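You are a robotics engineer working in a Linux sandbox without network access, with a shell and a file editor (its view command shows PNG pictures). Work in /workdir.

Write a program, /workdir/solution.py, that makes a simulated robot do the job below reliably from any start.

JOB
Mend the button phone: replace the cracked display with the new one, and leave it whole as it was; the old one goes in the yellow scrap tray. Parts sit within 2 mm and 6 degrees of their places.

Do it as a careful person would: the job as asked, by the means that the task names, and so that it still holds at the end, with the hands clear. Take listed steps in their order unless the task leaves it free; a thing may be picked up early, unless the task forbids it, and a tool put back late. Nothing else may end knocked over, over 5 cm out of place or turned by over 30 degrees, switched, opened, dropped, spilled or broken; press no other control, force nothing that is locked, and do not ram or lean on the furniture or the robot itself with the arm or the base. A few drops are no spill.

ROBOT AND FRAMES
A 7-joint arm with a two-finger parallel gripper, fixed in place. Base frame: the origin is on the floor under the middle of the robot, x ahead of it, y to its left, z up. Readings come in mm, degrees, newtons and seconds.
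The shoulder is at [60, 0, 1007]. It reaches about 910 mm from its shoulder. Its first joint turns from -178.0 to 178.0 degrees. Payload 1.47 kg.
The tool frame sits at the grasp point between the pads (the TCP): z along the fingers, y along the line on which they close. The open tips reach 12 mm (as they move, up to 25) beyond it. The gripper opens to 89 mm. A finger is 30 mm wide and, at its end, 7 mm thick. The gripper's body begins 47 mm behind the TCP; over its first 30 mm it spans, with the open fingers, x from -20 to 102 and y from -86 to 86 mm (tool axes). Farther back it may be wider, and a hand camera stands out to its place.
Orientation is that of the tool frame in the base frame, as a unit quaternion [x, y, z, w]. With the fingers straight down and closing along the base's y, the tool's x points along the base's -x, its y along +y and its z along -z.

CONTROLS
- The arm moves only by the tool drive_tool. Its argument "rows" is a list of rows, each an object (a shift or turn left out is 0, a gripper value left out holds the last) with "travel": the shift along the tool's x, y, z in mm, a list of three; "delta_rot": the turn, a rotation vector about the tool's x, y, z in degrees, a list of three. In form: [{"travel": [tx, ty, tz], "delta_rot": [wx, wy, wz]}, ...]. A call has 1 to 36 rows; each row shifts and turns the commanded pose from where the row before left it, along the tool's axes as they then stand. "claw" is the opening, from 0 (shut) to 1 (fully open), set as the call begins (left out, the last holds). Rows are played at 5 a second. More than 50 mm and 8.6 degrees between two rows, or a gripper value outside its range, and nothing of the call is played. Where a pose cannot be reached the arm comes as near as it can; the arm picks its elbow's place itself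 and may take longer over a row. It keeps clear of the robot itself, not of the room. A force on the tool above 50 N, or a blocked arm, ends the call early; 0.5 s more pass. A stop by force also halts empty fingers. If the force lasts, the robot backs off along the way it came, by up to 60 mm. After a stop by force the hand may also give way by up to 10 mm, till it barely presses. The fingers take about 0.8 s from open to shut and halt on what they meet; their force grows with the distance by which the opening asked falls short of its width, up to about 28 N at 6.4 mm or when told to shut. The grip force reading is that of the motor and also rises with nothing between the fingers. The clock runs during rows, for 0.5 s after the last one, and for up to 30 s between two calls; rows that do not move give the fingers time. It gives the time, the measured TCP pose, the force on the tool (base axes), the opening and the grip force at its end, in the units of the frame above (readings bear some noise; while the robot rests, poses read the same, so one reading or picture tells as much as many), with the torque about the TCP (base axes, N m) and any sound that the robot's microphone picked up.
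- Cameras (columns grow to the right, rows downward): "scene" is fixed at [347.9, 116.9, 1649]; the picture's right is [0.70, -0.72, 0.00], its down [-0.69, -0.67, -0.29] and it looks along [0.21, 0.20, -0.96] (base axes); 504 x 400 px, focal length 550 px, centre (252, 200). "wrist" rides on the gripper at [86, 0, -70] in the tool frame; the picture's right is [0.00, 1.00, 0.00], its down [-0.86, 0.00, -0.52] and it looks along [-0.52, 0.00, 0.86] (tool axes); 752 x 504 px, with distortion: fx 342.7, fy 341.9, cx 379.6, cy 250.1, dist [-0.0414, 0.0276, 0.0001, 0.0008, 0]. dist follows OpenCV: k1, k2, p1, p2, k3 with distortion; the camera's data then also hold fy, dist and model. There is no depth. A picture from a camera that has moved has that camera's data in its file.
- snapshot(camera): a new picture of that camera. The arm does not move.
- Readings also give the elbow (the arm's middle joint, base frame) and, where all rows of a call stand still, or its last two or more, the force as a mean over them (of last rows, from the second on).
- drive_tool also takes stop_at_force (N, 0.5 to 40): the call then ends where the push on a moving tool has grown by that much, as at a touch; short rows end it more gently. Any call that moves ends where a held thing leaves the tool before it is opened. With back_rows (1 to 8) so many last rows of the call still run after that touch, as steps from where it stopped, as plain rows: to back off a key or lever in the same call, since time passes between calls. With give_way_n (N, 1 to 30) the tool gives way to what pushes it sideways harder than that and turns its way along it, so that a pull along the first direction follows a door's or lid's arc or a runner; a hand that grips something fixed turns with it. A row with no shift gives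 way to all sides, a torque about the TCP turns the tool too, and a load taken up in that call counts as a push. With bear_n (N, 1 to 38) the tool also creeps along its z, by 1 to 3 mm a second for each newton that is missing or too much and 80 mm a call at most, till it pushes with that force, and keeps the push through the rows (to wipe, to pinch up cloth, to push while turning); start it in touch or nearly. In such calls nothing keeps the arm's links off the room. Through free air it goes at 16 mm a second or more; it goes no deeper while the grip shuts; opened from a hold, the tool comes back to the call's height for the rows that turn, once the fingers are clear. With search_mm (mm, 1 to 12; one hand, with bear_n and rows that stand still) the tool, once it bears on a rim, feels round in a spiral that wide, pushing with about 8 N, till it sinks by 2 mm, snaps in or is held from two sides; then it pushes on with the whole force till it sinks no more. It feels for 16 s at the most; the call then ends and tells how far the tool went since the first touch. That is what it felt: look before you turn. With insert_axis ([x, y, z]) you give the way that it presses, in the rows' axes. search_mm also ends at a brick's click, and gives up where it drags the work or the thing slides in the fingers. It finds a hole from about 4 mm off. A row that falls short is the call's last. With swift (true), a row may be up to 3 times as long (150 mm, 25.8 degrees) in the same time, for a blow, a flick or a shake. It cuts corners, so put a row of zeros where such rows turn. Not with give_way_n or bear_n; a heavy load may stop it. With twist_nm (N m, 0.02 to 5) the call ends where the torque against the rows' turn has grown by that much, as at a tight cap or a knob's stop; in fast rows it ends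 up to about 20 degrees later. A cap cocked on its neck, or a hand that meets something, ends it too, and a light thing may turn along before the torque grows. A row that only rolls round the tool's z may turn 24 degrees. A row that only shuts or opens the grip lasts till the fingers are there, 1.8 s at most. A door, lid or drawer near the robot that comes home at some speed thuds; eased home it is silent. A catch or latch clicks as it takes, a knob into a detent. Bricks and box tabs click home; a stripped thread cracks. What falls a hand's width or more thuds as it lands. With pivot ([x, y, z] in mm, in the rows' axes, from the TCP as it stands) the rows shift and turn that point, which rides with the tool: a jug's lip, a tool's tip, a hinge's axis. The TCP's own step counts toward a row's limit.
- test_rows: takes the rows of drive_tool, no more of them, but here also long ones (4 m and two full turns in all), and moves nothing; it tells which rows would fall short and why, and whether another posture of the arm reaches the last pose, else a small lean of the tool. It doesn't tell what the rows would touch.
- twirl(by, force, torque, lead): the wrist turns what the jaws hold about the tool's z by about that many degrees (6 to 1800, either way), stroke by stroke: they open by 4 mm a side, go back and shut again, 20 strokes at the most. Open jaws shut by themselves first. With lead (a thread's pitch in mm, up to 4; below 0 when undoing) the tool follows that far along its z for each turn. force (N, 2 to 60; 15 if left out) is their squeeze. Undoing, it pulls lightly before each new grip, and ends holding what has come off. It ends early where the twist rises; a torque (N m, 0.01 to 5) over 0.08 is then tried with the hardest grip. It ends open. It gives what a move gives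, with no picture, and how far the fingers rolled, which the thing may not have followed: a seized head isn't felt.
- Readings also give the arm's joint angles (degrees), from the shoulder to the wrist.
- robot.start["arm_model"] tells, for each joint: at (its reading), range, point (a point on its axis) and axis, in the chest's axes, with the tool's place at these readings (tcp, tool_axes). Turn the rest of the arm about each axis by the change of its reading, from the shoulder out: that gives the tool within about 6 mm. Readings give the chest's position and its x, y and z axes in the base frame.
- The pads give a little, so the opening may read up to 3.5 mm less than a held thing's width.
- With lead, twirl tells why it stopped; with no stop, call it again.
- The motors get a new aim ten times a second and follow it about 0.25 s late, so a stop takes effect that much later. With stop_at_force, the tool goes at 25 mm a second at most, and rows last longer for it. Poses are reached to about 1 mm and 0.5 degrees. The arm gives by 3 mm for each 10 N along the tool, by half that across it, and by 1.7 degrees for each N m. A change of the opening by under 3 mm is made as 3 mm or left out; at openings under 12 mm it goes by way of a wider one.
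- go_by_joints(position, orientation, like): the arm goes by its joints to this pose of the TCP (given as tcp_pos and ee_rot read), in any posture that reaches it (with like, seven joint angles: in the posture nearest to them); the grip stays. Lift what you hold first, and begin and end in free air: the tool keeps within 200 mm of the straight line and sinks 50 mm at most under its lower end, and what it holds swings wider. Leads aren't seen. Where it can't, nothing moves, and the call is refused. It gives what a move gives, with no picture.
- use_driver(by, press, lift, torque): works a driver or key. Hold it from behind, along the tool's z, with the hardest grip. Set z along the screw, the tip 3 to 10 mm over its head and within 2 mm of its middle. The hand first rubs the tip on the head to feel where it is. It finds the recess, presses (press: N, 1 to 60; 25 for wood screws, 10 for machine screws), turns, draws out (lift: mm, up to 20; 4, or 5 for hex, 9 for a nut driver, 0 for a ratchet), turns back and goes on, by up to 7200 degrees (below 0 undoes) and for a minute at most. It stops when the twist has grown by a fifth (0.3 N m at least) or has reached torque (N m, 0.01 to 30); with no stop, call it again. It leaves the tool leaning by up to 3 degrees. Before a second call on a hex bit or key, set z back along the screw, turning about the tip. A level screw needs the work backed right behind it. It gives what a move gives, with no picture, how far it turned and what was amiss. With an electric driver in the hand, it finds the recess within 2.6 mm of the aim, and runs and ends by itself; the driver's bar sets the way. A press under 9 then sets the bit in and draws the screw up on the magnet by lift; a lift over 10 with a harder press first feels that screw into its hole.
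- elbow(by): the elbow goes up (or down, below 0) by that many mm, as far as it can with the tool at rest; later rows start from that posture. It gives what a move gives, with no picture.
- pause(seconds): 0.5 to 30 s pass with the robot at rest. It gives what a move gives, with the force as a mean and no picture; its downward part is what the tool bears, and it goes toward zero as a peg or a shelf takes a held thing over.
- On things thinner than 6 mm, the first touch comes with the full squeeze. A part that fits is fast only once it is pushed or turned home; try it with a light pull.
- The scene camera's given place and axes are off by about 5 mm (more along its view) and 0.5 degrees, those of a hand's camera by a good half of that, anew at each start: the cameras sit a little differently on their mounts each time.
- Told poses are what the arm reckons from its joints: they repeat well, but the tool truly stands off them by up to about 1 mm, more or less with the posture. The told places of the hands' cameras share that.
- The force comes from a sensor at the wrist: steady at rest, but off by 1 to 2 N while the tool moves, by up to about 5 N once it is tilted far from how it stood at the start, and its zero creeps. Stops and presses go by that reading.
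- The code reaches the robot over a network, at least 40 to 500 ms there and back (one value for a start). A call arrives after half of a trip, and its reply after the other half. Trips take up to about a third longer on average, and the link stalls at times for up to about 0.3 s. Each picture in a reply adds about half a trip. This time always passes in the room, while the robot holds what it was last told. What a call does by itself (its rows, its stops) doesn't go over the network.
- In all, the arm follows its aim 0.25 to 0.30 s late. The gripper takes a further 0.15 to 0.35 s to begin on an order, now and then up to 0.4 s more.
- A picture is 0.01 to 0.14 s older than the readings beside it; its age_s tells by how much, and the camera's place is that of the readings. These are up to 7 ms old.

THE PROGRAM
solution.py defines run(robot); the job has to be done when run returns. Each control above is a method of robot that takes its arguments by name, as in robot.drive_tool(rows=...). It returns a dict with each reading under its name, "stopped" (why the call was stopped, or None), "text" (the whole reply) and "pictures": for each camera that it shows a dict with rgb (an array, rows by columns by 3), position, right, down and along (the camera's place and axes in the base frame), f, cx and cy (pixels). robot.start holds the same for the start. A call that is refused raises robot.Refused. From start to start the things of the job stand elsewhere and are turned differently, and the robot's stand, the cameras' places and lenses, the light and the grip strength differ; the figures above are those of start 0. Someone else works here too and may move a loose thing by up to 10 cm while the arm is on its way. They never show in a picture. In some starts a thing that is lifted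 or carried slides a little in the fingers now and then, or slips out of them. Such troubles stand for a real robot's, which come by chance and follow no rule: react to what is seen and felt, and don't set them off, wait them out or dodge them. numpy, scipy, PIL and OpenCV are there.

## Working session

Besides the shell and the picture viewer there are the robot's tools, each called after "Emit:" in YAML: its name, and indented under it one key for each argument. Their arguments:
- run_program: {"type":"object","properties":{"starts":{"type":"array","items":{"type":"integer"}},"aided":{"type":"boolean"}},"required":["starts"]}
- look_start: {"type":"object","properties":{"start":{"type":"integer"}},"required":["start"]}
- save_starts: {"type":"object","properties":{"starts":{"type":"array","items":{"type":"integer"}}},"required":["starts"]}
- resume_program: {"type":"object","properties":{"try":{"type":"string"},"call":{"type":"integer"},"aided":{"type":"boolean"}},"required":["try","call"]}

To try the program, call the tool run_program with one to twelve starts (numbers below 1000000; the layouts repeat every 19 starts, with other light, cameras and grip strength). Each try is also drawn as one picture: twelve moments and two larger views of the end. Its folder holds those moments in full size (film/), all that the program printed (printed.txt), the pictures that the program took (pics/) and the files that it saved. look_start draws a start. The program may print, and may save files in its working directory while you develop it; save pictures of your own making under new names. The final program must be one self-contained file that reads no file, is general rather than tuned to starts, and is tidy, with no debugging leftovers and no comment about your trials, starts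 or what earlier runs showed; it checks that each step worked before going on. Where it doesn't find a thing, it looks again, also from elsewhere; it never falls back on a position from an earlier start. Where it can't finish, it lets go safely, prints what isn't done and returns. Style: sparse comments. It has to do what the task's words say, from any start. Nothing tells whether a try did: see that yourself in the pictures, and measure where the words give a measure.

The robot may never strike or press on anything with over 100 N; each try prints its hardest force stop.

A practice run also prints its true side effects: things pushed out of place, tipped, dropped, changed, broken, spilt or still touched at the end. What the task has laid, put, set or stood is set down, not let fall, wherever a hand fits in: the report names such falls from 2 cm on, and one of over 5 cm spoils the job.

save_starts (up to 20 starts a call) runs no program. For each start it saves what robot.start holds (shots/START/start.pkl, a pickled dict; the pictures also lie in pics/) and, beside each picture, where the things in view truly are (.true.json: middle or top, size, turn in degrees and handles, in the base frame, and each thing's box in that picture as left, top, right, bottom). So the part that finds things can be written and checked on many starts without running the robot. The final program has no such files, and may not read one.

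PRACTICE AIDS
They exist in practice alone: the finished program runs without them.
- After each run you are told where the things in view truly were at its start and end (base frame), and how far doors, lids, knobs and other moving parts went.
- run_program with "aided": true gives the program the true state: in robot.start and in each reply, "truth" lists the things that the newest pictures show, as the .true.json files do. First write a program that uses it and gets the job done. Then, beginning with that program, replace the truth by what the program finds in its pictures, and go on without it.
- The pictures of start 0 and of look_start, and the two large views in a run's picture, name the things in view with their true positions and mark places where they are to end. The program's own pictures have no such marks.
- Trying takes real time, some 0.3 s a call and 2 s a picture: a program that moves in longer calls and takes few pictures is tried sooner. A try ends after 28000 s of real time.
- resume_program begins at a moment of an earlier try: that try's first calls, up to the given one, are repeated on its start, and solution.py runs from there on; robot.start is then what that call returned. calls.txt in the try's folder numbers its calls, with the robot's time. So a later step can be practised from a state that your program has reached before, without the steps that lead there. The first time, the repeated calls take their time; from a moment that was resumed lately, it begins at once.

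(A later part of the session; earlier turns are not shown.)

```bash
cd /workdir && ls runs; cat dev/draw.py dev/t1.py | head -80; grep -n "" runs/010_start0/log.txt | sed -n 1,140p | cut -c1-190
```

```text
002_start1
003_start0
004_start0
005_start0
006_start0
007_start0
009_start0
009_start10
009_start18
010_start0
011_start0
012_start0
013_start0
def draw(view, items, scale=3, pad=15, text=''):
    """items: (shape, T); crop round them, turned by 180 degrees."""
    im = np.uint8(255 * view.rgb[..., ::-1] ** (.8 / 2.2))
    uvs = np.vstack([view.project(apply(T, s[:, :3])) for s, T in items])
    lo = np.clip(uvs.min(0) - pad, 0, np.array(im.shape[1::-1]) - 20).astype(int); hi = np.clip(uvs.max(0) + pad, lo + 20, im.shape[1::-1]).astype(int)
    im = cv2.resize(im[lo[1]:hi[1], lo[0]:hi[0]], None, fx=scale, fy=scale, interpolation=cv2.INTER_CUBIC)
    for s, T in items:
        s = view.visible(s, T)
        if not len(s): continue
        p = view.project(apply(T, s[:, :3])); uv, n, st = view.edges(s, T, 1.5)
        for a, g, k in zip(p, abs(((uv - p) * n).sum(1)), st):
            c = (0, 0, 255) if k < .15 or g > .8 else (0, 255, 255) if g > .35 else (0, 255, 0)
            cv2.circle(im, tuple(np.round(((a - lo + .5) * scale - .5) * 8).astype(int).tolist()), 6, c, -1, cv2.LINE_AA, 3)
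    im = np.ascontiguousarray(im[::-1, ::-1]); cv2.putText(im, text, (3, 14), 0, .5, (255, 255, 0))
    return im
import pickle,sys,json,glob,time
exec(''.join(open(f).read() for f in sorted(glob.glob('/workdir/dev/p[1-4]_*.py'))))
cv2.setNumThreads(1)
def truth(s):
    T={}
    for f in glob.glob(f'/workdir/shots/{s%19}/**/*.true.json',recursive=True)+glob.glob(f'/workdir/shots/{s%19+19}/**/*.true.json',recursive=True):
        j=json.load(open(f))
        for t in (j['things'] if isinstance(j,dict) else j): T[t['name']]=t
    return T
if __name__=='__main__':
  for s in eval(sys.argv[1]):
    d=pickle.load(open(f'/workdir/shots/{s}/start.pkl','rb'));c=truth(s)['front cover']['centre'];G=pose(c[0],c[1],766,-45)
    v=View(d['pictures']['scene']);t=time.time();R=[]
    for z in range(640,921,70):
        R+=search(v,PHONE,pose(450,0,z),600,[9,9,40,.3,.3,5])
    R.sort(key=lambda e:-e[1]);wrong=[q for T,q in R if norm(offset(G,T))>40]
    print(s,offset(G,R[0][0]).round(1),round(R[0][1],2),'wrong',round(wrong[0],2),round(time.time()-t,1),flush=True)
1:   v0 find_phone:search PHONE 0.87 [562.05 300.80 769.99 -0.23 0.03 -45.38] hand [-154.00 226.65 -252.81 -0.18 -0.14 44.62] [0.87 0.76 0.32 0.26 0.22]
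2:1 8s find_phone/confirm_phone [462.8 244.7 949.5 0.2 -0.0 -45.3] F [0.1 -0.3 -0.1] w 88.8 0.1 J [-38 118 166]
3:2 10s find_phone/confirm_phone [462.6 245.1 939.8 0.2 0.2 -45.3] F [0.1 -0.2 0.2] w 88.8 0.1 J [-38 119 165]
4:3 11s find_phone/confirm_phone [462.6 245.1 939.8 0.2 0.2 -45.3] F [0.1 -0.1 0.2] w 88.8 0.2 J [-38 119 165]
5:      truth new display [689.0 223.0 753.0 -58.0] 0
6:      truth display bezel [582.0 327.0 769.0 -45.0] 0
7:      truth keypad [546.0 292.0 771.0 -45.0] 0
8:      truth front cover [564.0 310.0 768.0 -45.0] 0
9:      truth cracked display [579.0 324.0 768.0 -45.0] 0
10:      truth scrap tray [451.0 423.0 751.0 -45.0] 0
11:      truth display rest [663.0 162.0 745.0 -58.0] 0
12:      truth button phone leaflet [678.0 492.0 873.0 -46.0] 0
13:      truth torch lens [738.0 -19.0 746.0 -45.0] 0
14:5 13s find_phone/confirm_phone [462.3 246.0 940.0 0.2 0.1 -45.3] F [0.1 -0.3 0.4] w 69.9 0.1 J [-38 119 165]
15:7 15s find_phone/confirm_phone [462.3 246.0 940.0 0.2 0.1 -45.3] F [0.2 -0.1 0.3] w 52.1 0.1 J [-38 119 165]
16:9 16s find_phone/confirm_phone [462.3 246.0 940.0 0.2 0.1 -45.3] F [0.1 -0.1 0.1] w 35.9 0.1 J [-38 119 165]
17:11 18s find_phone/confirm_phone [462.3 246.0 940.0 0.2 0.1 -45.3] F [0.1 -0.2 0.2] w 23.9 0.1 J [-38 119 165]
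18:13 21s find_phone/confirm_phone [462.3 246.0 940.0 0.2 0.1 -45.3] F [0.1 -0.2 0.1] w 88.8 0.1 J [-38 119 165]
19:      MOUNT True [0.41 -0.01 8.58 0.08 0.15 -0.10] [-0.21 -83.06 62.96]
20:14 24s find_phone/confirm_phone [540.8 279.1 880.6 0.2 0.1 -45.3] F [0.1 -0.3 0.0] w 88.8 0.1 J [-34 104 154]
21:   v6 find_phone/confirm_phone:search PHONE 0.84 [564.34 310.94 765.72 -0.27 0.04 -44.99] hand [-5.70 38.77 -114.62 -0.36 -0.22 0.27] [0.84 0.64 0.37 0.18 0.15]
22:16 26s lay_aside [5.8 -39.0 114.5 0.1 0.1 -0.3] F [0.1 -0.4 0.0] w 88.8 0.1 J [-34 104 154]
23:17 28s lay_aside/travel [6.1 -39.3 190.2 0.2 -0.0 -0.3] F [0.3 -0.4 -0.2] w 88.8 0.1 J [-36 97 157]
24:18 31s lay_aside/travel [-50.6 -114.9 190.0 -0.1 -0.0 0.2] F [0.4 -0.2 -0.2] w 88.8 0.1 J [-35 118 169]
25:20 33s take_out/pick/find [-50.6 -115.0 190.0 -0.1 0.0 0.2] F [0.4 -0.2 -0.2] w 70.8 0.0 J [-35 118 169]
26:21 35s pick/find/travel [0.1 0.0 189.3 -0.3 0.1 0.2] F [0.2 -0.5 -0.1] w 70.8 0.0 J [-36 86 156]
27:22 38s pick/find/travel [0.8 0.6 46.9 0.1 0.1 -0.3] F [0.0 -0.3 -0.1] w 70.8 0.1 J [-31 96 152]
28:      truth earpiece [0.4 47.2 6.3 -0.0] 0
29:   v8 take_out/pick/find COVER 0.90 [-0.03 0.39 -4.65 -0.09 0.01 -0.02] hand [-0.64 -0.10 -51.49 -0.20 -0.01 0.23] 
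30:24 40s lay_aside/take_out/pick [0.6 0.2 47.0 0.3 -0.2 -0.2] F [0.0 -0.3 0.0] w 58.8 0.1 J [-31 96 152]
31:25 40s lay_aside/take_out/pick [-0.4 0.5 45.0 -0.2 -0.2 0.3] F [-0.1 -0.2 -0.3] w 58.8 0.1 J [-31 96 152]
32:26 43s lay_aside/take_out/pick [-0.4 -0.2 25.9 0.3 0.2 -0.2] F [0.0 -0.4 -0.1] w 58.8 0.0 J [-30 97 151]
33:   v9 lay_aside/take_out/pick COVER 0.88 [-0.03 0.54 -4.56 0.12 0.45 -0.05] hand [0.34 0.33 -30.35 -0.02 0.14 0.24] 
34:28 44s lay_aside/take_out/pick [0.1 1.3 23.7 -0.4 -0.2 0.2] F [0.2 -0.1 0.0] w 58.8 0.0 J [-30 96 152]
35:29 45s lay_aside/take_out/pick [0.1 0.9 21.1 0.1 0.3 -0.3] F [0.0 -0.1 0.0] w 58.8 0.0 J [-30 96 151]
36:   v10 lay_aside/take_out/pick COVER 0.85 [-0.18 0.49 -4.58 0.15 0.40 -0.01] hand [0.01 -0.35 -25.87 0.02 0.09 0.25] 
37:   v10 lay_aside/take_out/pick JIG 0.60 [-0.09 0.49 -0.85 0.03 0.01 0.01] hand [0.08 -0.34 -22.14 -0.10 -0.29 0.27] 
38:31 47s lay_aside/take_out/pick [0.0 0.4 22.3 0.0 0.4 -0.3] F [-0.4 0.0 0.2] w 49.1 24.0 J [-30 96 151]
39:32 49s lay_aside/take_out/pick [-0.0 0.2 26.9 0.1 0.3 -0.3] F [0.1 -0.2 -0.1] w 49.1 23.5 J [-30 96 151] heard: pop
40:      truth front cover [0.5 -1.4 8.1 -0.0] 0
41:   v11 take_out/pick/watch COVER 0.75 [-0.21 0.02 1.19 -0.11 -0.07 -0.07] hand [0.08 -0.23 -26.25 -0.28 -0.36 0.21] 
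42:34 51s lay_aside/carry/travel [-0.1 -0.5 39.3 0.2 0.3 -0.3] F [0.1 -0.2 -0.2] w 49.1 23.6 J [-30 96 152]
43:35 54s lay_aside/carry/travel [-93.5 -129.8 38.5 -0.1 -0.1 -0.2] F [0.1 -0.3 0.1] w 49.1 24.5 J [-36 132 165]
44:      truth front cover [-92.2 -132.2 19.2 -0.0] 1
45:   v12 lay_aside/carry/watch COVER 0.61 [-93.07 -130.68 12.19 -0.40 -0.58 0.01] hand [0.07 -0.69 -25.99 -0.30 -0.40 0.22] 
46:   v12 lay_aside/carry/watch COVER 0.62 [-93.07 -130.69 12.19 -0.40 -0.63 0.01] hand [0.07 -0.70 -25.99 -0.29 -0.45 0.22] 
47:37 58s lay_aside/set_down [-93.2 -130.1 4.9 -0.1 -0.3 -0.2] F [0.0 -0.1 -0.1] w 49.1 24.3 J [-32 133 161]
48:38 60s lay_aside/set_down [-93.4 -130.1 1.2 -0.1 -0.2 -0.2] F [0.2 -0.3 0.2] w 49.1 23.7 J [-32 133 160] TOUCH
49:39 62s lay_aside/release [-93.4 -130.0 1.2 -0.1 -0.2 -0.2] F [0.3 -0.2 -0.1] w 59.2 0.0 J [-32 133 160]
50:40 64s lay_aside/release/rise [-94.0 -130.3 45.1 -0.1 -0.2 -0.2] F [0.2 -0.3 -0.3] w 59.2 0.1 J [-36 132 166]
51:41 66s lay_aside [-93.9 -130.4 45.1 -0.1 -0.2 -0.2] F [0.1 -0.2 -0.3] w 88.8 0.1 J [-36 132 166]
52:42 68s lay_aside/travel [-94.2 -130.6 190.2 -0.1 -0.2 -0.2] F [0.2 0.1 -0.1] w 88.8 0.0 J [-11 123 175]
53:43 70s lay_aside/travel [-49.5 -114.6 189.9 -0.1 -0.2 -0.2] F [0.1 0.1 0.0] w 88.8 0.1 J [-13 118 169]
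54:      truth front cover [-92.2 -132.2 -18.8 -0.0] 0
55:45 72s take_out/pick/find [-49.5 -114.6 189.7 -0.1 -0.2 -0.2] F [0.1 0.2 0.0] w 61.9 0.1 J [-13 118 169]
56:46 74s pick/find/travel [0.5 -28.7 190.4 -0.1 -0.2 -0.2] F [0.4 -0.3 0.3] w 61.9 0.1 J [-14 95 163]
57:47 77s pick/find/travel [-0.2 -28.6 46.4 -0.1 -0.2 -0.2] F [0.1 -0.3 0.1] w 61.9 0.1 J [-12 105 161]
58:   v14 take_out/pick/find KEYPAD 0.87 [0.15 -28.77 -0.07 -0.08 -0.07 0.03] hand [0.38 -0.35 -46.04 0.00 0.10 0.23] 
59:49 79s lay_aside/take_out/pick [-0.4 -28.3 46.0 -0.1 -0.2 -0.2] F [0.2 -0.2 0.2] w 50.0 0.1 J [-12 105 161]
60:50 80s lay_aside/take_out/pick [-0.4 -29.3 43.7 -0.1 -0.2 -0.2] F [0.1 0.1 0.0] w 50.0 0.1 J [-12 105 161]
61:51 82s lay_aside/take_out/pick [0.3 -28.2 30.2 -0.1 -0.2 -0.2] F [0.3 -0.2 0.1] w 50.0 0.1 J [-12 105 160]
62:   v15 lay_aside/take_out/pick KEYPAD 0.83 [0.05 -28.87 0.12 -0.14 -0.09 0.03] hand [-0.46 -0.40 -30.54 -0.06 0.09 0.23] 
63:53 83s lay_aside/take_out/pick [0.3 -28.4 30.1 -0.1 -0.2 -0.2] F [0.3 -0.2 0.3] w 50.0 0.1 J [-12 105 160]
64:54 84s lay_aside/take_out/pick [-0.6 -29.8 24.1 -0.1 -0.2 -0.2] F [0.3 -0.2 -0.2] w 50.0 0.1 J [-12 105 160]
65:   v16 lay_aside/take_out/pick KEYPAD 0.77 [0.28 -28.59 0.03 -0.05 -0.17 0.04] hand [0.73 1.26 -24.19 0.06 -0.01 0.24] 
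66:   v16 lay_aside/take_out/pick JIG 0.71 [0.36 0.00 0.18 0.01 0.01 0.01] hand [0.71 29.86 -23.99 0.12 0.17 0.21] 
67:56 87s lay_aside/take_out/pick [-0.6 -29.4 25.5 -0.1 -0.1 -0.2] F [-0.2 -0.6 2.5] w 39.9 13.6 J [-12 105 160]
68:57 89s lay_aside/take_out/pick [-0.8 -29.7 29.2 -0.1 -0.2 -0.2] F [0.2 -0.2 -0.3] w 39.9 13.5 J [-12 105 160]
69:      truth keypad [0.1 -26.8 10.0 -0.0] 0
70:   v17 take_out/pick/watch KEYPAD 0.75 [-0.87 -28.31 3.48 0.18 -0.13 -0.14] hand [0.03 1.23 -25.53 0.20 0.01 0.03] 
71:59 90s lay_aside/carry/travel [-1.2 -29.9 38.7 -0.0 -0.1 -0.2] F [0.1 0.0 -0.3] w 39.9 13.0 J [-12 105 160]
72:60 92s lay_aside/carry/travel [-0.7 -132.4 38.3 0.1 -0.1 -0.2] F [0.3 -0.1 0.2] w 34.4 0.1 J [-15 129 159] stopped in row 9: the held thing left the tool; the commanded pose is now the me
73:!! SETBACK ('the keypad slipped out',)
74:61 94s recover [-0.5 -132.3 38.6 -0.0 -0.1 -0.2] F [0.2 -0.1 0.1] w 44.3 0.0 J [-15 129 159]
75:62 95s recover/rise [-0.2 -132.5 45.6 0.1 -0.1 -0.2] F [0.3 0.1 -0.2] w 44.3 0.2 J [-15 129 159]
76:63 97s lay_aside [-0.2 -132.5 45.5 -0.0 -0.1 -0.2] F [0.4 0.0 -0.2] w 88.8 0.0 J [-15 129 159]
77:64 100s lay_aside/travel [-0.5 -132.9 189.9 0.1 -0.1 -0.2] F [0.0 -0.1 -0.4] w 88.8 0.1 J [-15 120 163]
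78:65 102s lay_aside/travel [-50.1 -114.7 189.4 -0.0 -0.1 -0.2] F [0.1 -0.1 -0.3] w 88.8 0.0 J [-12 118 169]
79:      truth keypad [-9.8 -132.9 -20.0 5.0] 0
80:67 104s take_out/pick/find [-49.9 -114.8 189.6 -0.0 -0.1 -0.2] F [0.2 -0.1 -0.2] w 61.9 0.2 J [-12 118 169]
81:68 105s pick/find/travel [-0.2 -131.3 189.5 0.1 -0.1 -0.2] F [0.2 -0.3 -0.2] w 61.9 0.1 J [-14 119 163]
82:69 108s pick/find/travel [-1.1 -131.4 46.1 -0.0 -0.1 -0.2] F [0.1 -0.1 -0.2] w 61.9 0.1 J [-13 129 160]
83:   v19 take_out/pick/find KEYPAD 0.20 [-0.17 -133.17 15.73 0.56 -0.94 -1.61] hand [1.03 -1.73 -30.15 0.58 -0.81 -1.44] 
84:   v19 pick/find/spot:search KEYPAD 0.96 [-10.15 -134.86 -26.39 -0.20 -0.19 4.46] hand [-9.04 -3.45 -72.24 -0.18 -0.06 4.63] [0.96 0.56 0.51 0.50 0.25]
85:   v19 pick/find/spot:search KEYPAD 0.96 [-10.15 -134.88 -26.37 -0.21 -0.20 4.46] hand [-9.04 -3.47 -72.22 -0.19 -0.07 4.63] [0.96 0.60 0.50 0.48 0.47]
86:   v19 pick/find/spot:search KEYPAD 0.62 [-0.52 -46.95 5.65 -0.56 0.02 -0.46] hand [0.39 84.49 -40.20 -0.54 0.14 -0.28] [0.62 0.61 0.52 0.48 0.40]
87:71 112s take_out/pick/find [-1.2 -131.3 45.9 -0.0 -0.1 -0.2] F [0.0 -0.1 -0.2] w 61.9 0.0 J [-13 129 160]
88:72 114s pick/find/travel [-10.3 -134.9 46.2 -0.0 -0.1 4.2] F [-0.1 0.1 -0.3] w 61.9 0.1 J [-12 130 157]
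89:   v20 take_out/pick/find KEYPAD 0.97 [-10.10 -134.72 -26.26 -0.17 -0.22 4.43] hand [-0.19 0.05 -72.35 -0.17 -0.07 0.20] 
90:74 116s lay_aside/take_out/pick [-10.0 -134.7 46.2 -0.0 -0.1 4.2] F [0.0 0.1 -0.3] w 50.0 0.2 J [-12 130 157]
91:75 117s lay_aside/take_out/pick [-9.8 -134.8 44.9 -0.0 -0.1 4.2] F [-0.2 0.0 -0.2] w 50.0 0.1 J [-12 130 157]
92:76 120s lay_aside/take_out/pick [-10.7 -134.7 3.9 -0.0 -0.1 4.2] F [0.1 0.0 -0.1] w 50.0 0.0 J [-11 131 155]
93:   v21 lay_aside/take_out/pick KEYPAD 0.84 [-10.22 -134.94 -26.09 -0.07 -0.09 4.64] hand [0.64 -0.14 -30.03 -0.03 0.03 0.41] 
94:78 121s lay_aside/take_out/pick [-9.8 -134.7 3.2 -0.0 -0.1 4.7] F [0.0 -0.1 0.0] w 50.0 0.2 J [-11 131 154]
95:79 123s lay_aside/take_out/pick [-9.5 -134.6 -1.3 -0.0 -0.1 4.7] F [0.2 -0.2 0.0] w 50.0 0.0 J [-10 131 154]
96:   v22 lay_aside/take_out/pick KEYPAD 0.82 [-10.40 -134.73 -26.07 -0.14 -0.22 4.59] hand [-0.58 -0.18 -24.85 -0.13 -0.07 -0.13] 
97:81 125s lay_aside/take_out/pick [-10.1 -134.6 -0.8 0.1 0.1 5.1] F [-0.4 -0.7 2.2] w 39.9 13.9 J [-10 131 154]
98:82 127s lay_aside/take_out/pick [-10.5 -134.9 3.1 0.1 0.1 5.1] F [0.1 -0.4 -0.3] w 39.9 13.3 J [-10 131 154]
99:      truth keypad [-9.8 -132.9 -16.0 5.0] 0
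100:   v23 take_out/pick/watch KEYPAD 0.76 [-10.31 -134.26 -22.66 0.07 -0.34 4.95] hand [0.04 0.49 -25.65 0.06 -0.36 -0.03] 
101:84 128s lay_aside/carry/travel [-10.5 -134.7 39.5 -0.0 0.0 4.8] F [0.1 0.0 -0.2] w 39.9 13.3 J [-12 130 156]
102:85 131s lay_aside/carry/travel [56.3 -162.2 38.0 -0.0 0.0 0.1] F [-0.1 -0.5 0.2] w 39.9 13.2 J [-15 131 150]
103:      truth keypad [57.3 -160.5 19.1 -0.0] 0
104:   v24 lay_aside/carry/watch KEYPAD 0.72 [56.21 -161.82 12.54 0.13 -0.17 0.20] hand [0.03 0.56 -25.71 0.12 -0.24 0.03] 
105:87 134s lay_aside/set_down [55.7 -162.2 3.5 0.0 0.1 0.2] F [-0.1 -0.4 -0.1] w 39.9 13.6 J [-14 131 148]
106:88 136s lay_aside/set_down [55.8 -162.3 -0.5 0.0 0.1 0.2] F [0.4 -0.2 0.3] w 39.9 13.0 J [-14 131 148] TOUCH
107:89 138s lay_aside/release [55.9 -162.3 -0.5 0.0 0.1 0.2] F [0.3 -0.2 0.1] w 50.4 0.1 J [-14 131 148]
108:90 140s lay_aside/release/rise [55.9 -161.8 44.9 0.0 0.1 0.2] F [0.2 -0.4 -0.2] w 50.4 0.0 J [-15 131 151]
109:91 141s lay_aside [55.9 -162.0 44.8 0.0 0.1 0.2] F [0.3 -0.6 -0.3] w 88.8 0.2 J [-15 131 151]
110:92 144s lay_aside/travel [56.5 -162.1 190.5 0.0 0.1 0.2] F [-0.1 -0.4 -0.2] w 88.8 0.0 J [-15 121 155]
111:93 147s lay_aside/travel [-49.9 -114.6 190.1 0.0 0.1 0.2] F [0.2 -0.5 -0.2] w 88.8 0.1 J [-7 118 169]
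112:      truth keypad [57.3 -160.5 -19.9 -0.0] 0
113:95 148s take_out/pick/find [-49.9 -114.8 189.9 0.0 0.0 0.2] F [0.4 -0.4 -0.1] w 58.8 0.0 J [-7 118 169]
114:96 151s pick/find/travel [-0.5 19.7 189.5 0.0 0.0 0.2] F [0.1 -0.6 0.1] w 58.8 0.1 J [-8 80 164]
115:97 154s pick/find/travel [0.0 20.8 45.8 0.0 0.0 0.2] F [0.2 -0.2 -0.1] w 58.8 0.1 J [-7 91 163]
116:   v26 take_out/pick/find BEZEL 0.95 [-0.23 20.58 -0.15 -0.53 -0.62 -0.05] hand [-0.59 -0.17 -46.19 -0.55 -0.66 -0.23] 
117:99 156s lay_aside/take_out/pick [0.4 20.7 46.0 0.0 0.0 0.2] F [0.4 -0.3 -0.2] w 46.8 0.1 J [-7 91 163]
118:100 156s lay_aside/take_out/pick [-0.9 20.7 44.8 0.0 0.0 0.2] F [0.2 -0.1 -0.1] w 46.8 0.0 J [-7 91 164]
119:101 158s lay_aside/take_out/pick [0.5 20.4 29.6 0.0 0.0 0.2] F [0.1 -0.3 0.0] w 46.8 0.0 J [-7 91 163]
120:   v27 lay_aside/take_out/pick BEZEL 0.91 [-0.20 20.73 -0.11 0.18 -0.03 -0.01] hand [-0.76 0.25 -29.62 0.17 -0.08 -0.20] 
121:103 159s lay_aside/take_out/pick [-0.7 20.3 27.7 0.0 0.0 0.2] F [-0.1 -0.4 0.1] w 46.8 0.1 J [-7 91 163]
122:104 160s lay_aside/take_out/pick [-0.0 21.4 25.4 0.0 0.0 0.2] F [0.3 -0.3 -0.2] w 46.8 0.0 J [-7 91 163]
123:   v28 lay_aside/take_out/pick BEZEL 0.94 [-0.41 20.72 -0.21 0.02 0.00 -0.01] hand [-0.04 -0.83 -25.62 0.01 -0.05 -0.21] 
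124:   v28 lay_aside/take_out/pick BOARD 0.91 [-0.39 0.45 -0.19 -0.09 -0.04 -0.00] hand [-0.10 -21.10 -25.60 -0.10 -0.09 -0.21] 
125:106 162s lay_aside/take_out/pick [0.1 21.1 25.7 0.1 0.1 0.2] F [0.3 -0.4 -0.1] w 36.8 13.6 J [-7 91 163]
126:107 164s lay_aside/take_out/pick [-0.1 20.9 30.2 0.1 0.1 0.2] F [0.2 -0.4 -0.2] w 36.8 13.8 J [-7 91 163]
127:      truth display bezel [1.3 22.9 8.2 -0.0] 0
128:      truth earpiece [1.3 45.5 11.2 -0.0] 0
129:   v29 take_out/pick/watch BEZEL 0.87 [0.19 20.37 3.86 0.41 0.19 0.09] hand [0.06 -0.37 -26.17 0.31 0.11 -0.10] 
130:109 165s lay_aside/carry/travel [-0.0 20.6 39.3 0.1 0.1 0.2] F [0.3 -0.2 -0.5] w 36.8 13.3 J [-7 91 163]
131:110 169s lay_aside/carry/travel [-17.7 -138.2 39.4 0.1 0.1 0.2] F [0.3 -0.2 -0.3] w 36.8 13.5 J [-10 131 162]
132:      truth display bezel [-16.5 -136.2 17.0 -0.0] 0
133:      truth earpiece [-17.2 -112.9 21.1 -0.0] 0
134:   v30 lay_aside/carry/watch BEZEL 0.81 [-17.57 -138.11 13.42 0.34 0.08 0.13] hand [0.07 -0.19 -26.30 0.24 -0.00 -0.07] 
135:112 172s lay_aside/set_down [-17.3 -138.3 3.8 0.1 0.1 0.2] F [0.4 -0.3 0.0] w 36.8 13.4 J [-9 132 160]
136:113 174s lay_aside/set_down [-17.1 -138.1 -0.3 0.1 0.1 0.2] F [0.4 0.0 0.3] w 36.8 13.8 J [-9 132 160] TOUCH
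137:114 176s lay_aside/release [-17.2 -138.2 -0.3 0.1 0.1 0.2] F [0.3 -0.1 0.2] w 47.2 0.0 J [-9 132 160]
138:115 178s lay_aside/release/rise [-17.2 -138.0 45.0 0.1 0.1 0.2] F [0.3 0.0 -0.4] w 47.2 0.1 J [-10 131 162]
139:      truth display bezel [-16.5 -136.2 -23.0 -0.0] 0
140:      truth earpiece [-16.5 -113.5 -19.9 -0.0] 0
```

View /workdir/start0/pics/000_scene.png

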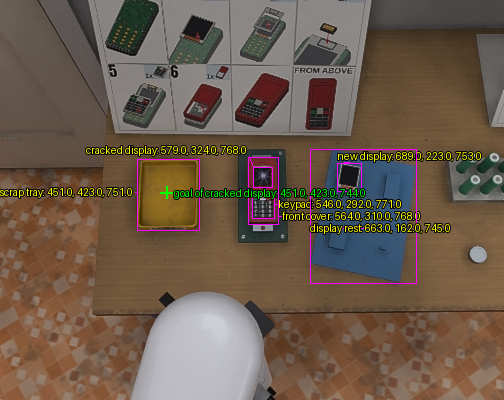

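```bash
cd /workdir && grep -n "" runs/010_start0/log.txt | sed -n 141,290p | cut -c1-170
```

```text
141:117 180s scrap/seek_tray/lookouts [-17.2 -138.0 45.0 0.1 0.1 0.2] F [0.3 -0.2 -0.4] w 88.8 0.0 J [-10 131 162]
142:118 182s seek_tray/lookouts/travel [-17.5 -137.5 109.8 0.1 0.1 0.2] F [0.3 -0.3 -0.7] w 88.8 0.1 J [-10 128 164]
143:119 185s seek_tray/lookouts/travel [-155.5 -5.3 110.2 0.1 0.1 0.2] F [0.1 -0.6 -0.2] w 88.8 0.1 J [-18 100 176]
144:121 187s take_out/pick/find [-155.6 -5.4 110.1 0.1 0.1 0.2] F [0.1 -0.5 -0.3] w 56.1 0.1 J [-18 100 176]
145:122 190s pick/find/travel [0.5 20.1 109.4 0.1 0.1 0.2] F [0.1 -0.4 -0.5] w 56.1 0.1 J [-20 88 159]
146:123 192s pick/find/travel [-0.3 20.4 46.1 0.1 0.1 0.2] F [0.2 -0.4 0.0] w 56.1 0.1 J [-18 90 158]
147:   v33 take_out/pick/find DISPLAY 1.00 [0.16 20.51 0.15 0.05 0.06 -0.03] hand [0.30 0.11 -46.38 -0.04 -0.03 -0.24] 
148:      streaks 0.428
149:125 194s scrap/take_out/pick [-0.0 20.4 46.6 0.1 0.1 0.2] F [0.2 -0.3 -0.2] w 44.1 0.0 J [-18 90 158]
150:126 194s scrap/take_out/pick [0.4 20.5 45.4 0.1 0.1 0.2] F [0.3 -0.5 -0.3] w 44.1 0.1 J [-18 90 158]
151:127 196s scrap/take_out/pick [-0.6 20.8 30.5 0.1 0.1 0.2] F [0.1 -0.2 -0.1] w 44.1 0.0 J [-18 91 158]
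152:   v34 scrap/take_out/pick DISPLAY 0.98 [-0.13 20.44 -0.24 0.32 0.05 0.02] hand [1.02 -0.07 -30.15 0.24 -0.05 -0.21] 
153:129 198s scrap/take_out/pick [0.3 20.3 27.9 0.1 0.1 0.2] F [0.3 -0.2 -0.3] w 44.1 0.0 J [-18 91 158]
154:130 199s scrap/take_out/pick [0.2 20.3 25.4 0.1 0.1 0.2] F [0.2 -0.6 -0.1] w 44.1 0.1 J [-18 91 158]
155:   v35 scrap/take_out/pick DISPLAY 0.98 [0.04 20.60 -0.37 0.16 -0.13 -0.03] hand [-0.42 -0.09 -25.93 0.05 -0.21 -0.24] 
156:   v35 scrap/take_out/pick BOARD 0.89 [0.03 -0.12 -0.10 0.02 -0.00 -0.01] hand [-0.51 -20.81 -25.62 -0.09 -0.08 -0.21] 
157:132 202s scrap/take_out/pick [0.4 20.7 25.8 0.2 -0.1 0.2] F [-0.7 -0.7 2.1] w 34.0 12.9 J [-18 91 158]
158:133 203s scrap/take_out/pick [0.5 20.3 30.1 0.1 0.1 0.2] F [0.1 -0.4 -0.6] w 34.0 13.5 J [-18 91 158]
159:      truth cracked display [1.2 18.8 7.3 -0.0] 0
160:   v36 take_out/pick/watch DISPLAY 0.95 [0.51 20.79 4.19 0.16 -0.18 0.06] hand [0.03 0.41 -26.16 0.07 -0.24 -0.14] 
161:135 204s scrap/carry/travel [0.4 20.1 39.1 0.2 -0.1 0.2] F [-0.3 -0.6 -0.6] w 34.0 13.4 J [-18 91 158]
162:136 208s scrap/carry/travel [-159.7 4.1 40.5 0.1 0.1 0.2] F [0.1 -0.7 -0.4] w 34.0 13.2 J [-17 100 174]
163:      truth cracked display [-159.3 2.6 17.3 -0.0] 0
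164:   v37 scrap/carry/watch DISPLAY 0.95 [-159.65 4.25 13.91 0.22 -0.21 0.12] hand [0.03 0.42 -26.20 0.12 -0.26 -0.09] 
165:138 211s scrap/set_down [-160.4 4.0 8.4 0.1 0.1 0.2] F [0.1 -0.3 -0.1] w 34.0 13.3 J [-18 101 172]
166:139 214s scrap/set_down [-160.2 3.9 4.0 0.2 -0.1 0.2] F [0.5 -0.3 0.5] w 34.0 13.5 J [-18 101 172] TOUCH
167:140 215s scrap/release [-160.2 3.8 3.9 0.2 -0.1 0.2] F [0.4 -0.4 0.0] w 44.3 0.0 J [-18 101 172]
168:141 217s scrap/release/rise [-159.8 4.1 44.8 0.2 -0.1 0.2] F [0.4 -0.5 -0.4] w 44.3 0.0 J [-19 100 173]
169:142 219s put_in/seek/lookouts [-159.7 4.0 44.6 0.2 -0.1 0.2] F [0.4 -0.7 -0.3] w 88.8 0.1 J [-19 100 173]
170:143 221s seek/lookouts/travel [-160.5 4.0 110.7 0.2 -0.1 0.2] F [0.2 -0.5 -0.4] w 88.8 0.1 J [-21 97 175]
171:144 225s seek/lookouts/travel [130.9 -0.3 108.3 0.2 -0.1 0.2] F [0.4 -0.5 -0.3] w 88.8 0.1 J [-24 79 146]
172:      truth cracked display [-159.3 2.6 -18.7 -0.0] 0
173:   v38 put_in/seek/spot:search DISPLAY 0.94 [149.83 26.77 -15.03 -0.16 0.24 -12.90] hand [19.23 26.86 -123.67 -0.26 0.19 -13.11] [0.94 0.72 0.62 0.53 0.47]
174:   v38 put_in/seek/spot:search DISPLAY 0.95 [149.80 26.57 -14.93 0.35 0.05 -12.91] hand [19.19 26.66 -123.56 0.25 -0.00 -13.13] [0.95 0.75 0.69 0.63 0.55]
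175:   v38 put_in/seek/spot:search DISPLAY 0.90 [149.76 26.35 -14.76 0.84 -0.14 -12.93] hand [19.15 26.44 -123.39 0.75 -0.19 -13.14] [0.90 0.70 0.63 0.60 0.56]
176:      streaks 0.025
177:146 229s put_in/pick/find [130.8 -0.4 108.6 0.1 0.0 0.2] F [0.4 -0.3 -0.2] w 56.1 0.0 J [-24 79 146]
178:147 230s pick/find/travel [149.9 26.2 108.7 -0.1 0.1 -13.1] F [0.1 -0.6 -0.3] w 56.1 0.0 J [-25 66 158]
179:148 233s pick/find/travel [149.3 26.9 46.5 -0.1 0.1 -12.9] F [0.3 -0.6 -0.5] w 56.1 0.0 J [-24 70 157]
180:   v39 put_in/pick/find DISPLAY 0.99 [150.20 26.62 -14.93 0.02 0.09 -12.84] hand [0.68 -0.10 -61.22 0.06 0.08 0.14] 
181:      streaks 0.020
182:150 234s put_in/pick [149.6 26.9 46.3 -0.0 0.0 -13.0] F [0.3 -0.6 -0.5] w 44.1 0.1 J [-24 70 157]
183:151 235s put_in/pick [150.8 26.8 45.1 -0.0 0.0 -13.0] F [0.5 -0.7 -0.3] w 44.1 0.0 J [-24 69 157]
184:152 238s put_in/pick [150.9 26.2 14.2 -0.0 0.0 -13.0] F [0.4 -0.7 0.0] w 44.1 0.1 J [-23 70 157]
185:   v40 put_in/pick DISPLAY 0.95 [150.13 26.65 -15.04 -0.04 0.09 -12.89] hand [-0.55 0.43 -29.40 0.01 0.05 0.09] 
186:154 239s put_in/pick [149.3 27.4 13.6 -0.1 0.0 -13.0] F [0.3 -0.6 0.0] w 44.1 0.1 J [-23 70 157]
187:155 240s put_in/pick [150.9 26.4 9.3 -0.1 0.0 -13.0] F [0.3 -0.7 0.0] w 44.1 0.0 J [-23 70 157]
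188:   v41 put_in/pick DISPLAY 0.97 [150.08 26.68 -15.12 0.17 0.05 -12.90] hand [-0.66 0.28 -24.37 0.23 0.02 0.07] 
189:157 242s put_in/pick [150.7 26.4 9.5 0.0 0.0 -13.0] F [0.2 -0.7 0.0] w 34.4 13.3 J [-23 70 157]
190:158 244s put_in/pick [150.5 26.2 14.9 -0.1 0.1 -13.0] F [0.3 -0.8 -0.6] w 34.4 13.3 J [-23 70 157]
191:      truth new display [151.1 25.8 -5.8 -14.0] 3
192:   v42 put_in/pick/watch DISPLAY 0.89 [150.95 27.54 -9.05 -0.01 -2.82 -13.29] hand [0.15 0.85 -24.06 0.33 -2.83 -0.30] 
193:160 246s put_in/carry/travel [149.9 26.7 36.9 -0.0 0.0 -13.0] F [0.4 -0.8 -0.6] w 34.0 13.5 J [-24 70 157]
194:161 249s put_in/carry/travel [0.1 19.3 37.4 0.1 -0.0 0.1] F [0.5 -0.9 -0.3] w 34.0 13.4 J [-22 91 156]
195:      truth new display [1.2 18.8 16.3 -0.0] 3
196:   v43 put_in/carry/watch DISPLAY 0.84 [0.33 20.22 13.25 0.36 -3.38 -0.25] hand [0.16 0.79 -24.01 0.32 -3.41 -0.42] 
197:   v44 align/misfit/watch DISPLAY 0.86 [0.33 20.20 13.15 0.34 -3.49 -0.26] hand [0.15 0.78 -24.00 0.31 -3.51 -0.43] 
198:   v44 put_in/align/misfit BOARD 0.91 [0.10 0.04 0.11 0.00 -0.01 0.01] hand [-0.14 -19.38 -37.03 -0.02 -0.03 -0.16] 
199:      MISFIT [0.24 -0.34 13.04 0.34 -3.48 -0.27]
200:164 251s put_in/align [1.5 19.4 28.5 -0.0 3.5 0.6] F [0.3 -0.8 -0.2] w 34.0 13.3 J [-19 90 153]
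201:      truth new display [1.1 18.7 8.1 -0.0] 0
202:   v45 align/misfit/watch DISPLAY 0.93 [0.18 20.08 4.66 0.34 0.15 0.19] hand [0.15 0.79 -24.00 0.30 -3.40 -0.40] 
203:   v45 put_in/align/misfit BOARD 0.92 [-0.19 -0.01 0.21 -0.00 -0.01 0.01] hand [-0.16 -19.30 -28.46 -0.04 -3.56 -0.60] 
204:      MISFIT [0.37 -0.41 4.45 0.34 0.16 0.19]
205:166 253s put_in/align [1.4 19.9 27.0 0.0 3.6 0.6] F [-0.3 -1.0 2.4] w 34.0 13.0 J [-19 89 153]
206:      truth new display [1.3 18.7 5.9 -0.0] 0
207:   v46 align/misfit/watch DISPLAY 0.93 [-0.07 20.63 2.88 0.32 0.02 0.17] hand [0.16 0.80 -24.02 0.31 -3.47 -0.43] 
208:   v46 put_in/align/misfit BOARD 0.92 [-0.03 -0.11 -0.12 0.00 0.01 -0.00] hand [0.17 -19.94 -27.02 -0.01 -3.48 -0.61] 
209:      MISFIT [-0.05 0.24 3.00 0.32 0.01 0.17]
210:168 255s put_in [1.2 19.9 27.0 0.0 3.5 0.6] F [0.5 -0.6 0.7] w 34.0 12.8 J [-19 90 153] TOUCH
211:   v47 put_in/misfit/watch DISPLAY 0.93 [-0.08 20.69 3.02 0.33 0.05 0.20] hand [0.15 0.81 -24.02 0.31 -3.49 -0.40] 
212:   v47 put_in/misfit BOARD 0.91 [0.05 0.01 0.01 0.00 0.01 0.00] hand [0.25 -19.88 -27.02 -0.01 -3.53 -0.60] 
213:      MISFIT [-0.13 0.19 3.00 0.33 0.04 0.19]
214:170 257s put_in [1.3 20.1 29.8 0.0 3.5 0.6] F [0.4 -0.5 -0.4] w 34.0 13.6 J [-20 89 153]
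215:      truth new display [1.3 18.8 9.0 -0.0] 0
216:   v48 align/misfit/watch DISPLAY 0.91 [-0.09 20.70 5.92 0.37 0.04 0.18] hand [0.16 0.81 -24.02 0.34 -3.50 -0.38] 
217:   v48 put_in/align/misfit BOARD 0.93 [0.02 0.00 -0.07 -0.01 -0.01 -0.02] hand [0.43 -19.89 -29.98 -0.02 -3.55 -0.59] 
218:      MISFIT [-0.12 0.20 5.99 0.37 0.05 0.20]
219:172 259s put_in/align [1.2 19.9 27.1 0.0 3.5 0.6] F [-0.3 -0.2 0.9] w 34.0 13.5 J [-19 89 153]
220:      truth new display [1.3 18.8 6.1 -0.0] 0
221:   v49 align/misfit/watch DISPLAY 0.93 [-0.16 20.77 3.16 0.34 0.07 0.23] hand [0.15 0.82 -24.04 0.31 -3.45 -0.36] 
222:   v49 put_in/align/misfit BOARD 0.92 [-0.09 -0.03 0.16 0.01 -0.01 0.02] hand [0.19 -19.99 -27.03 -0.01 -3.53 -0.57] 
223:      MISFIT [-0.06 0.30 3.00 0.33 0.08 0.21]
224:174 261s put_in/align [1.3 19.9 27.0 0.0 3.5 0.6] F [0.2 -0.4 0.0] w 34.0 13.1 J [-19 90 153]
225:   v50 align/misfit/watch DISPLAY 0.93 [0.05 20.79 3.00 0.32 0.10 0.23] hand [0.16 0.81 -24.03 0.30 -3.45 -0.34] 
226:   v50 put_in/align/misfit BOARD 0.92 [0.05 0.06 -0.02 -0.01 0.02 0.01] hand [0.14 -19.92 -27.06 -0.01 -3.53 -0.57] 
227:      MISFIT [0.00 0.23 3.03 0.32 0.09 0.22]
228:176 263s put_in [1.3 19.3 27.0 0.0 3.5 0.6] F [0.4 -0.3 0.3] w 34.0 13.3 J [-19 90 153] TOUCH
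229:   v51 put_in/misfit/watch DISPLAY 0.92 [0.05 20.27 2.94 0.34 0.09 0.24] hand [0.15 0.82 -24.04 0.30 -3.43 -0.34] 
230:   v51 put_in/misfit BOARD 0.91 [0.08 0.16 -0.06 -0.00 -0.01 -0.01] hand [0.15 -19.29 -27.04 -0.03 -3.53 -0.61] 
231:      MISFIT [-0.03 -0.39 3.01 0.34 0.10 0.25]
232:178 265s put_in [1.2 19.5 30.1 0.0 3.5 0.6] F [0.3 -0.5 -0.6] w 34.0 13.9 J [-20 90 153]
233:      truth new display [1.2 18.7 9.0 -0.0] 0
234:   v52 align/misfit/watch DISPLAY 0.90 [-0.11 19.88 5.73 0.38 0.04 0.24] hand [0.15 0.81 -24.01 0.34 -3.52 -0.34] 
235:   v52 put_in/align/misfit BOARD 0.93 [-0.12 -0.27 -0.22 -0.01 -0.00 0.02] hand [0.31 -19.34 -29.94 -0.04 -3.55 -0.57] 
236:      MISFIT [0.02 -0.36 5.95 0.39 0.04 0.22]
237:180 267s put_in/align [1.3 19.1 27.1 0.0 3.6 0.6] F [-0.3 -0.5 1.0] w 34.0 12.5 J [-19 90 153]
238:      truth new display [1.4 18.9 6.3 -0.1] 0
239:   v53 align/misfit/watch DISPLAY 0.92 [0.02 20.39 3.30 0.36 0.08 0.21] hand [0.16 0.84 -24.06 0.32 -3.44 -0.33] 
240:   v53 put_in/align/misfit BOARD 0.93 [-0.04 0.19 0.31 0.02 -0.00 -0.02] hand [0.08 -19.37 -27.04 -0.02 -3.52 -0.57] 
241:      MISFIT [0.06 -0.30 2.98 0.34 0.08 0.23]
242:182 269s put_in/align [1.6 20.6 27.7 0.0 3.5 0.6] F [0.5 -0.7 -0.6] w 34.0 13.4 J [-19 89 153]
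243:      truth new display [0.7 19.4 6.9 -0.0] 0
244:   v54 align/misfit/watch DISPLAY 0.93 [0.46 20.89 3.82 0.31 0.12 0.24] hand [0.16 0.80 -24.03 0.28 -3.43 -0.32] 
245:   v54 put_in/align/misfit BOARD 0.93 [0.37 -0.30 -0.26 0.01 0.00 -0.02] hand [0.11 -20.39 -28.11 -0.01 -3.54 -0.59] 
246:      MISFIT [0.08 0.69 4.08 0.31 0.12 0.25]
247:184 270s put_in/align [1.6 19.4 27.2 0.1 3.4 0.5] F [0.1 -0.8 2.1] w 34.0 13.2 J [-19 90 153]
248:      truth new display [1.0 19.0 6.2 -0.0] 0
249:   v55 align/misfit/watch DISPLAY 0.92 [-0.19 20.38 3.02 0.33 0.03 0.26] hand [0.15 0.85 -24.07 0.32 -3.43 -0.30] 
250:   v55 put_in/align/misfit BOARD 0.92 [-0.39 0.07 0.11 -0.01 0.00 0.03] hand [-0.07 -19.45 -26.98 -0.02 -3.46 -0.54] 
251:      MISFIT [0.21 -0.20 2.91 0.34 0.03 0.23]
252:186 273s put_in [1.5 19.3 26.9 -0.0 3.6 0.6] F [0.6 -0.5 0.5] w 34.0 13.5 J [-19 90 153] TOUCH
253:   v56 put_in/misfit/watch DISPLAY 0.91 [0.22 20.15 3.04 0.30 0.11 0.27] hand [0.16 0.80 -24.02 0.29 -3.43 -0.31] 
254:   v56 put_in/misfit BOARD 0.92 [0.02 -0.00 0.05 0.01 -0.01 0.01] hand [-0.07 -19.35 -27.02 0.00 -3.54 -0.58] 
255:      MISFIT [0.21 -0.34 2.99 0.30 0.12 0.26]
256:188 274s put_in [1.5 19.6 30.0 -0.0 3.5 0.6] F [0.4 -0.8 -0.6] w 34.0 13.8 J [-20 90 153]
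257:      truth new display [1.4 19.0 9.0 -0.1] 0
258:   v57 align/misfit/watch DISPLAY 0.90 [0.33 20.20 5.91 0.36 0.10 0.26] hand [0.16 0.82 -24.02 0.34 -3.47 -0.29] 
259:   v57 put_in/align/misfit BOARD 0.91 [0.12 -0.01 -0.02 -0.02 0.01 -0.03] hand [0.11 -19.39 -29.96 -0.03 -3.56 -0.59] 
260:      MISFIT [0.20 -0.30 5.94 0.38 0.09 0.29]
261:190 276s put_in/align [1.0 19.4 26.8 0.0 3.6 0.6] F [-0.7 -0.6 1.9] w 34.0 13.3 J [-19 90 153]
262:      truth new display [0.6 18.3 6.1 -0.0] 0
263:   v58 align/misfit/watch DISPLAY 0.92 [-0.81 20.45 2.93 0.31 0.04 0.30] hand [0.15 0.79 -24.01 0.28 -3.45 -0.28] 
264:   v58 put_in/align/misfit BOARD 0.93 [-0.25 0.18 -0.07 0.02 0.01 0.02] hand [0.68 -19.49 -26.97 -0.00 -3.48 -0.57] 
265:      MISFIT [-0.55 -0.22 2.99 0.29 0.03 0.29]
266:192 278s put_in/align [1.5 19.3 28.0 0.0 3.5 0.6] F [0.5 -0.6 -0.5] w 34.0 13.3 J [-19 90 153]
267:      truth new display [1.5 18.8 7.1 -0.0] 0
268:   v59 align/misfit/watch DISPLAY 0.93 [0.72 20.02 3.99 0.32 0.12 0.31] hand [0.15 0.81 -24.03 0.30 -3.42 -0.27] 
269:   v59 put_in/align/misfit BOARD 0.93 [0.25 -0.32 0.00 0.00 -0.01 0.02] hand [-0.29 -19.52 -28.04 -0.01 -3.55 -0.58] 
270:      MISFIT [0.48 -0.16 3.98 0.31 0.13 0.29]
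271:194 280s put_in/align [1.5 19.7 27.0 -0.0 3.4 0.6] F [1.7 -1.7 1.9] w 34.0 13.4 J [-20 90 153]
272:      truth new display [1.3 19.1 6.1 -0.1] 0
273:   v60 align/misfit/watch DISPLAY 0.93 [0.09 20.80 2.88 0.34 -0.09 0.30] hand [0.16 0.82 -24.04 0.31 -3.46 -0.26] 
274:   v60 put_in/align/misfit BOARD 0.92 [0.03 0.38 -0.07 -0.01 -0.01 -0.00] hand [0.07 -19.60 -26.98 -0.03 -3.37 -0.58] 
275:      MISFIT [0.06 -0.08 2.95 0.35 -0.08 0.30]
276:196 282s put_in [1.0 19.4 27.0 0.1 3.5 0.6] F [0.8 -1.1 0.7] w 34.0 13.2 J [-19 90 153] TOUCH
277:      truth new display [0.5 18.0 6.2 -0.1] 0
278:   v61 put_in/misfit/watch DISPLAY 0.93 [-0.47 20.30 3.01 0.32 0.12 0.34] hand [0.15 0.83 -24.04 0.32 -3.43 -0.25] 
279:   v61 put_in/misfit BOARD 0.91 [-0.11 0.01 0.07 -0.00 0.01 -0.01] hand [0.48 -19.46 -26.96 0.00 -3.53 -0.61] 
280:      MISFIT [-0.36 -0.21 2.94 0.33 0.10 0.34]
281:198 284s put_in [1.1 20.7 29.9 -0.0 3.5 0.6] F [0.5 -0.8 -0.5] w 34.0 13.5 J [-19 89 153]
282:      truth new display [0.7 19.4 9.1 -0.0] 0
283:   v62 align/misfit/watch DISPLAY 0.90 [-0.24 21.36 6.22 0.38 0.05 0.31] hand [0.16 0.80 -24.00 0.35 -3.50 -0.24] 
284:   v62 put_in/align/misfit BOARD 0.93 [0.03 0.08 0.16 -0.02 0.01 -0.02] hand [0.59 -20.49 -30.03 -0.04 -3.54 -0.58] 
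285:      MISFIT [-0.27 0.78 6.06 0.40 0.04 0.32]
286:200 285s put_in/align [1.1 19.6 27.1 0.0 3.5 0.1] F [0.5 -0.1 0.5] w 34.0 13.6 J [-20 90 154]
287:      truth new display [1.3 18.7 6.0 -0.0] 0
288:   v63 align/misfit/watch DISPLAY 0.92 [-0.16 20.24 3.06 0.35 0.05 -0.20] hand [0.15 0.81 -24.02 0.29 -3.46 -0.25] 
289:   v63 put_in/align/misfit BOARD 0.91 [0.14 -0.05 0.04 0.02 -0.01 -0.03] hand [0.62 -19.49 -26.99 -0.05 -3.52 -0.10] 
290:      MISFIT [-0.32 -0.21 3.01 0.33 0.06 -0.17]
```

```bash
cd /workdir && cat dev/e7.py dev/mo.py; ls runs/013_start0 runs/012_start0 runs/011_start0
```

```text
import pickle
def run(robot):
    job = Repair(robot); a = job.arm
    P = pose(564.3, 310.9, 764.8, -45)
    a.mount = a.told_mount @ twist([0.41, -0.01, 8.58, 0.08, 0.15, -0.10])
    a.move(P @ pose(0, 20, 45)); a.move(P @ pose(0, 20, 36), 4)
    P, q = search(a.look(), BOARD, P, 10, (3, 3, 3, .3, .3, 1))[0]
    def meas():
        v = a.look(); T, q = refine(v, BOARD, P, (1, 1, 1, .03, .03, .1), tries=1)
        return np.r_[offset(T, a.hand), offset(P, a.hand)[:3], offset(P, a.reading)[:3], a.reply['joint angles']]
    rng = np.random.default_rng(1); out = []
    def rows(steps, **k):
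        a.note(robot.drive_tool(rows=[{'travel': (a.TO_TOOL[:3, :3].T @ np.array(s, float)).tolist()} for s in steps], **k))
    def path(poses):
        poses = [np.eye(4)] + [inv(a.TO_TOOL) @ p @ a.TO_TOOL for p in poses]
        st = [offset(p, q) for p, q in zip(poses, poses[1:])]
        a.note(robot.drive_tool(rows=[{'travel': s[:3].tolist(), 'delta_rot': s[3:].tolist()} for s in st]))
    m = meas()
    for kind in 'HIJK':
        for i in range(12):
            d6 = np.r_[rng.uniform(-.8, .8, 3) - .2 * (m[:3] - [0, 20, 36]), 0, 0, 0]; d = d6[:3]
            if kind == 'H': path([pose(4, 4, 4)] + [twist(d6)] * 3)
            if kind in 'IJK': d6[5] = rng.uniform(-.4, .4)
            if kind in 'JK': d6[3:5] = rng.uniform(-.4, .4, 2)
            T = twist(d6)
            if kind == 'I': path([T @ pose(3, -3, 3, 1.5)] + [T] * 3)
            if kind == 'J': path([T @ twist([3, -3, 3, 1.5, 1.5, 1.5])] + [T] * 3)
            if kind == 'K': path([T @ twist([2.4, -2.4, 2.4, 1.2, 1.2, 1.2])] + [T] * 2)
            d = d6
            m1 = meas(); m2 = m1
            if i < 4: a.note(robot.pause(seconds=2)); m2 = meas()
            out.append((kind, d, m, m1, m2, a.reply['text'])); m = m2
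    pickle.dump(out, open('motion.pkl', 'wb'))
import pickle,glob,numpy as np
np.set_printoptions(precision=2,suppress=True,linewidth=200)
O=pickle.load(open(sorted(glob.glob('/workdir/runs/*/motion.pkl'))[-1],'rb'))
for k in sorted({o[0] for o in O}):
    R=[o for o in O if o[0]==k][1:];d=np.array([o[1] for o in R]);g=np.array([o[3][:6]-o[2][:6] for o in R]);e=g-d
    print(k,'err rms',np.sqrt((e**2).mean(0)),'gain',(g*d).sum(0)/((d*d).sum(0)+1e-9),'cum sd',np.cumsum(e,0).std(0),'pause',abs(np.array([o[4][:3]-o[3][:3] for o in R])).max(0))
M=np.array([o[3] for o in O]);print('cam-vision',(M[:,6:9]-M[:,:3]).std(0),'reading-vision',(M[:,9:12]-M[:,:3]).std(0))
for o in O[:0]: print(o[1],o[3][:3]-o[2][:3],o[3][3:6],o[3][12:]-o[2][12:])
runs/011_start0:
calls.txt
film
film.png
printed.txt
solution.py

runs/012_start0:
calls.txt
film
film.png
motion.pkl
pics
printed.txt
solution.py

runs/013_start0:
calls.txt
film
film.png
motion.pkl
pics
printed.txt
solution.py
```

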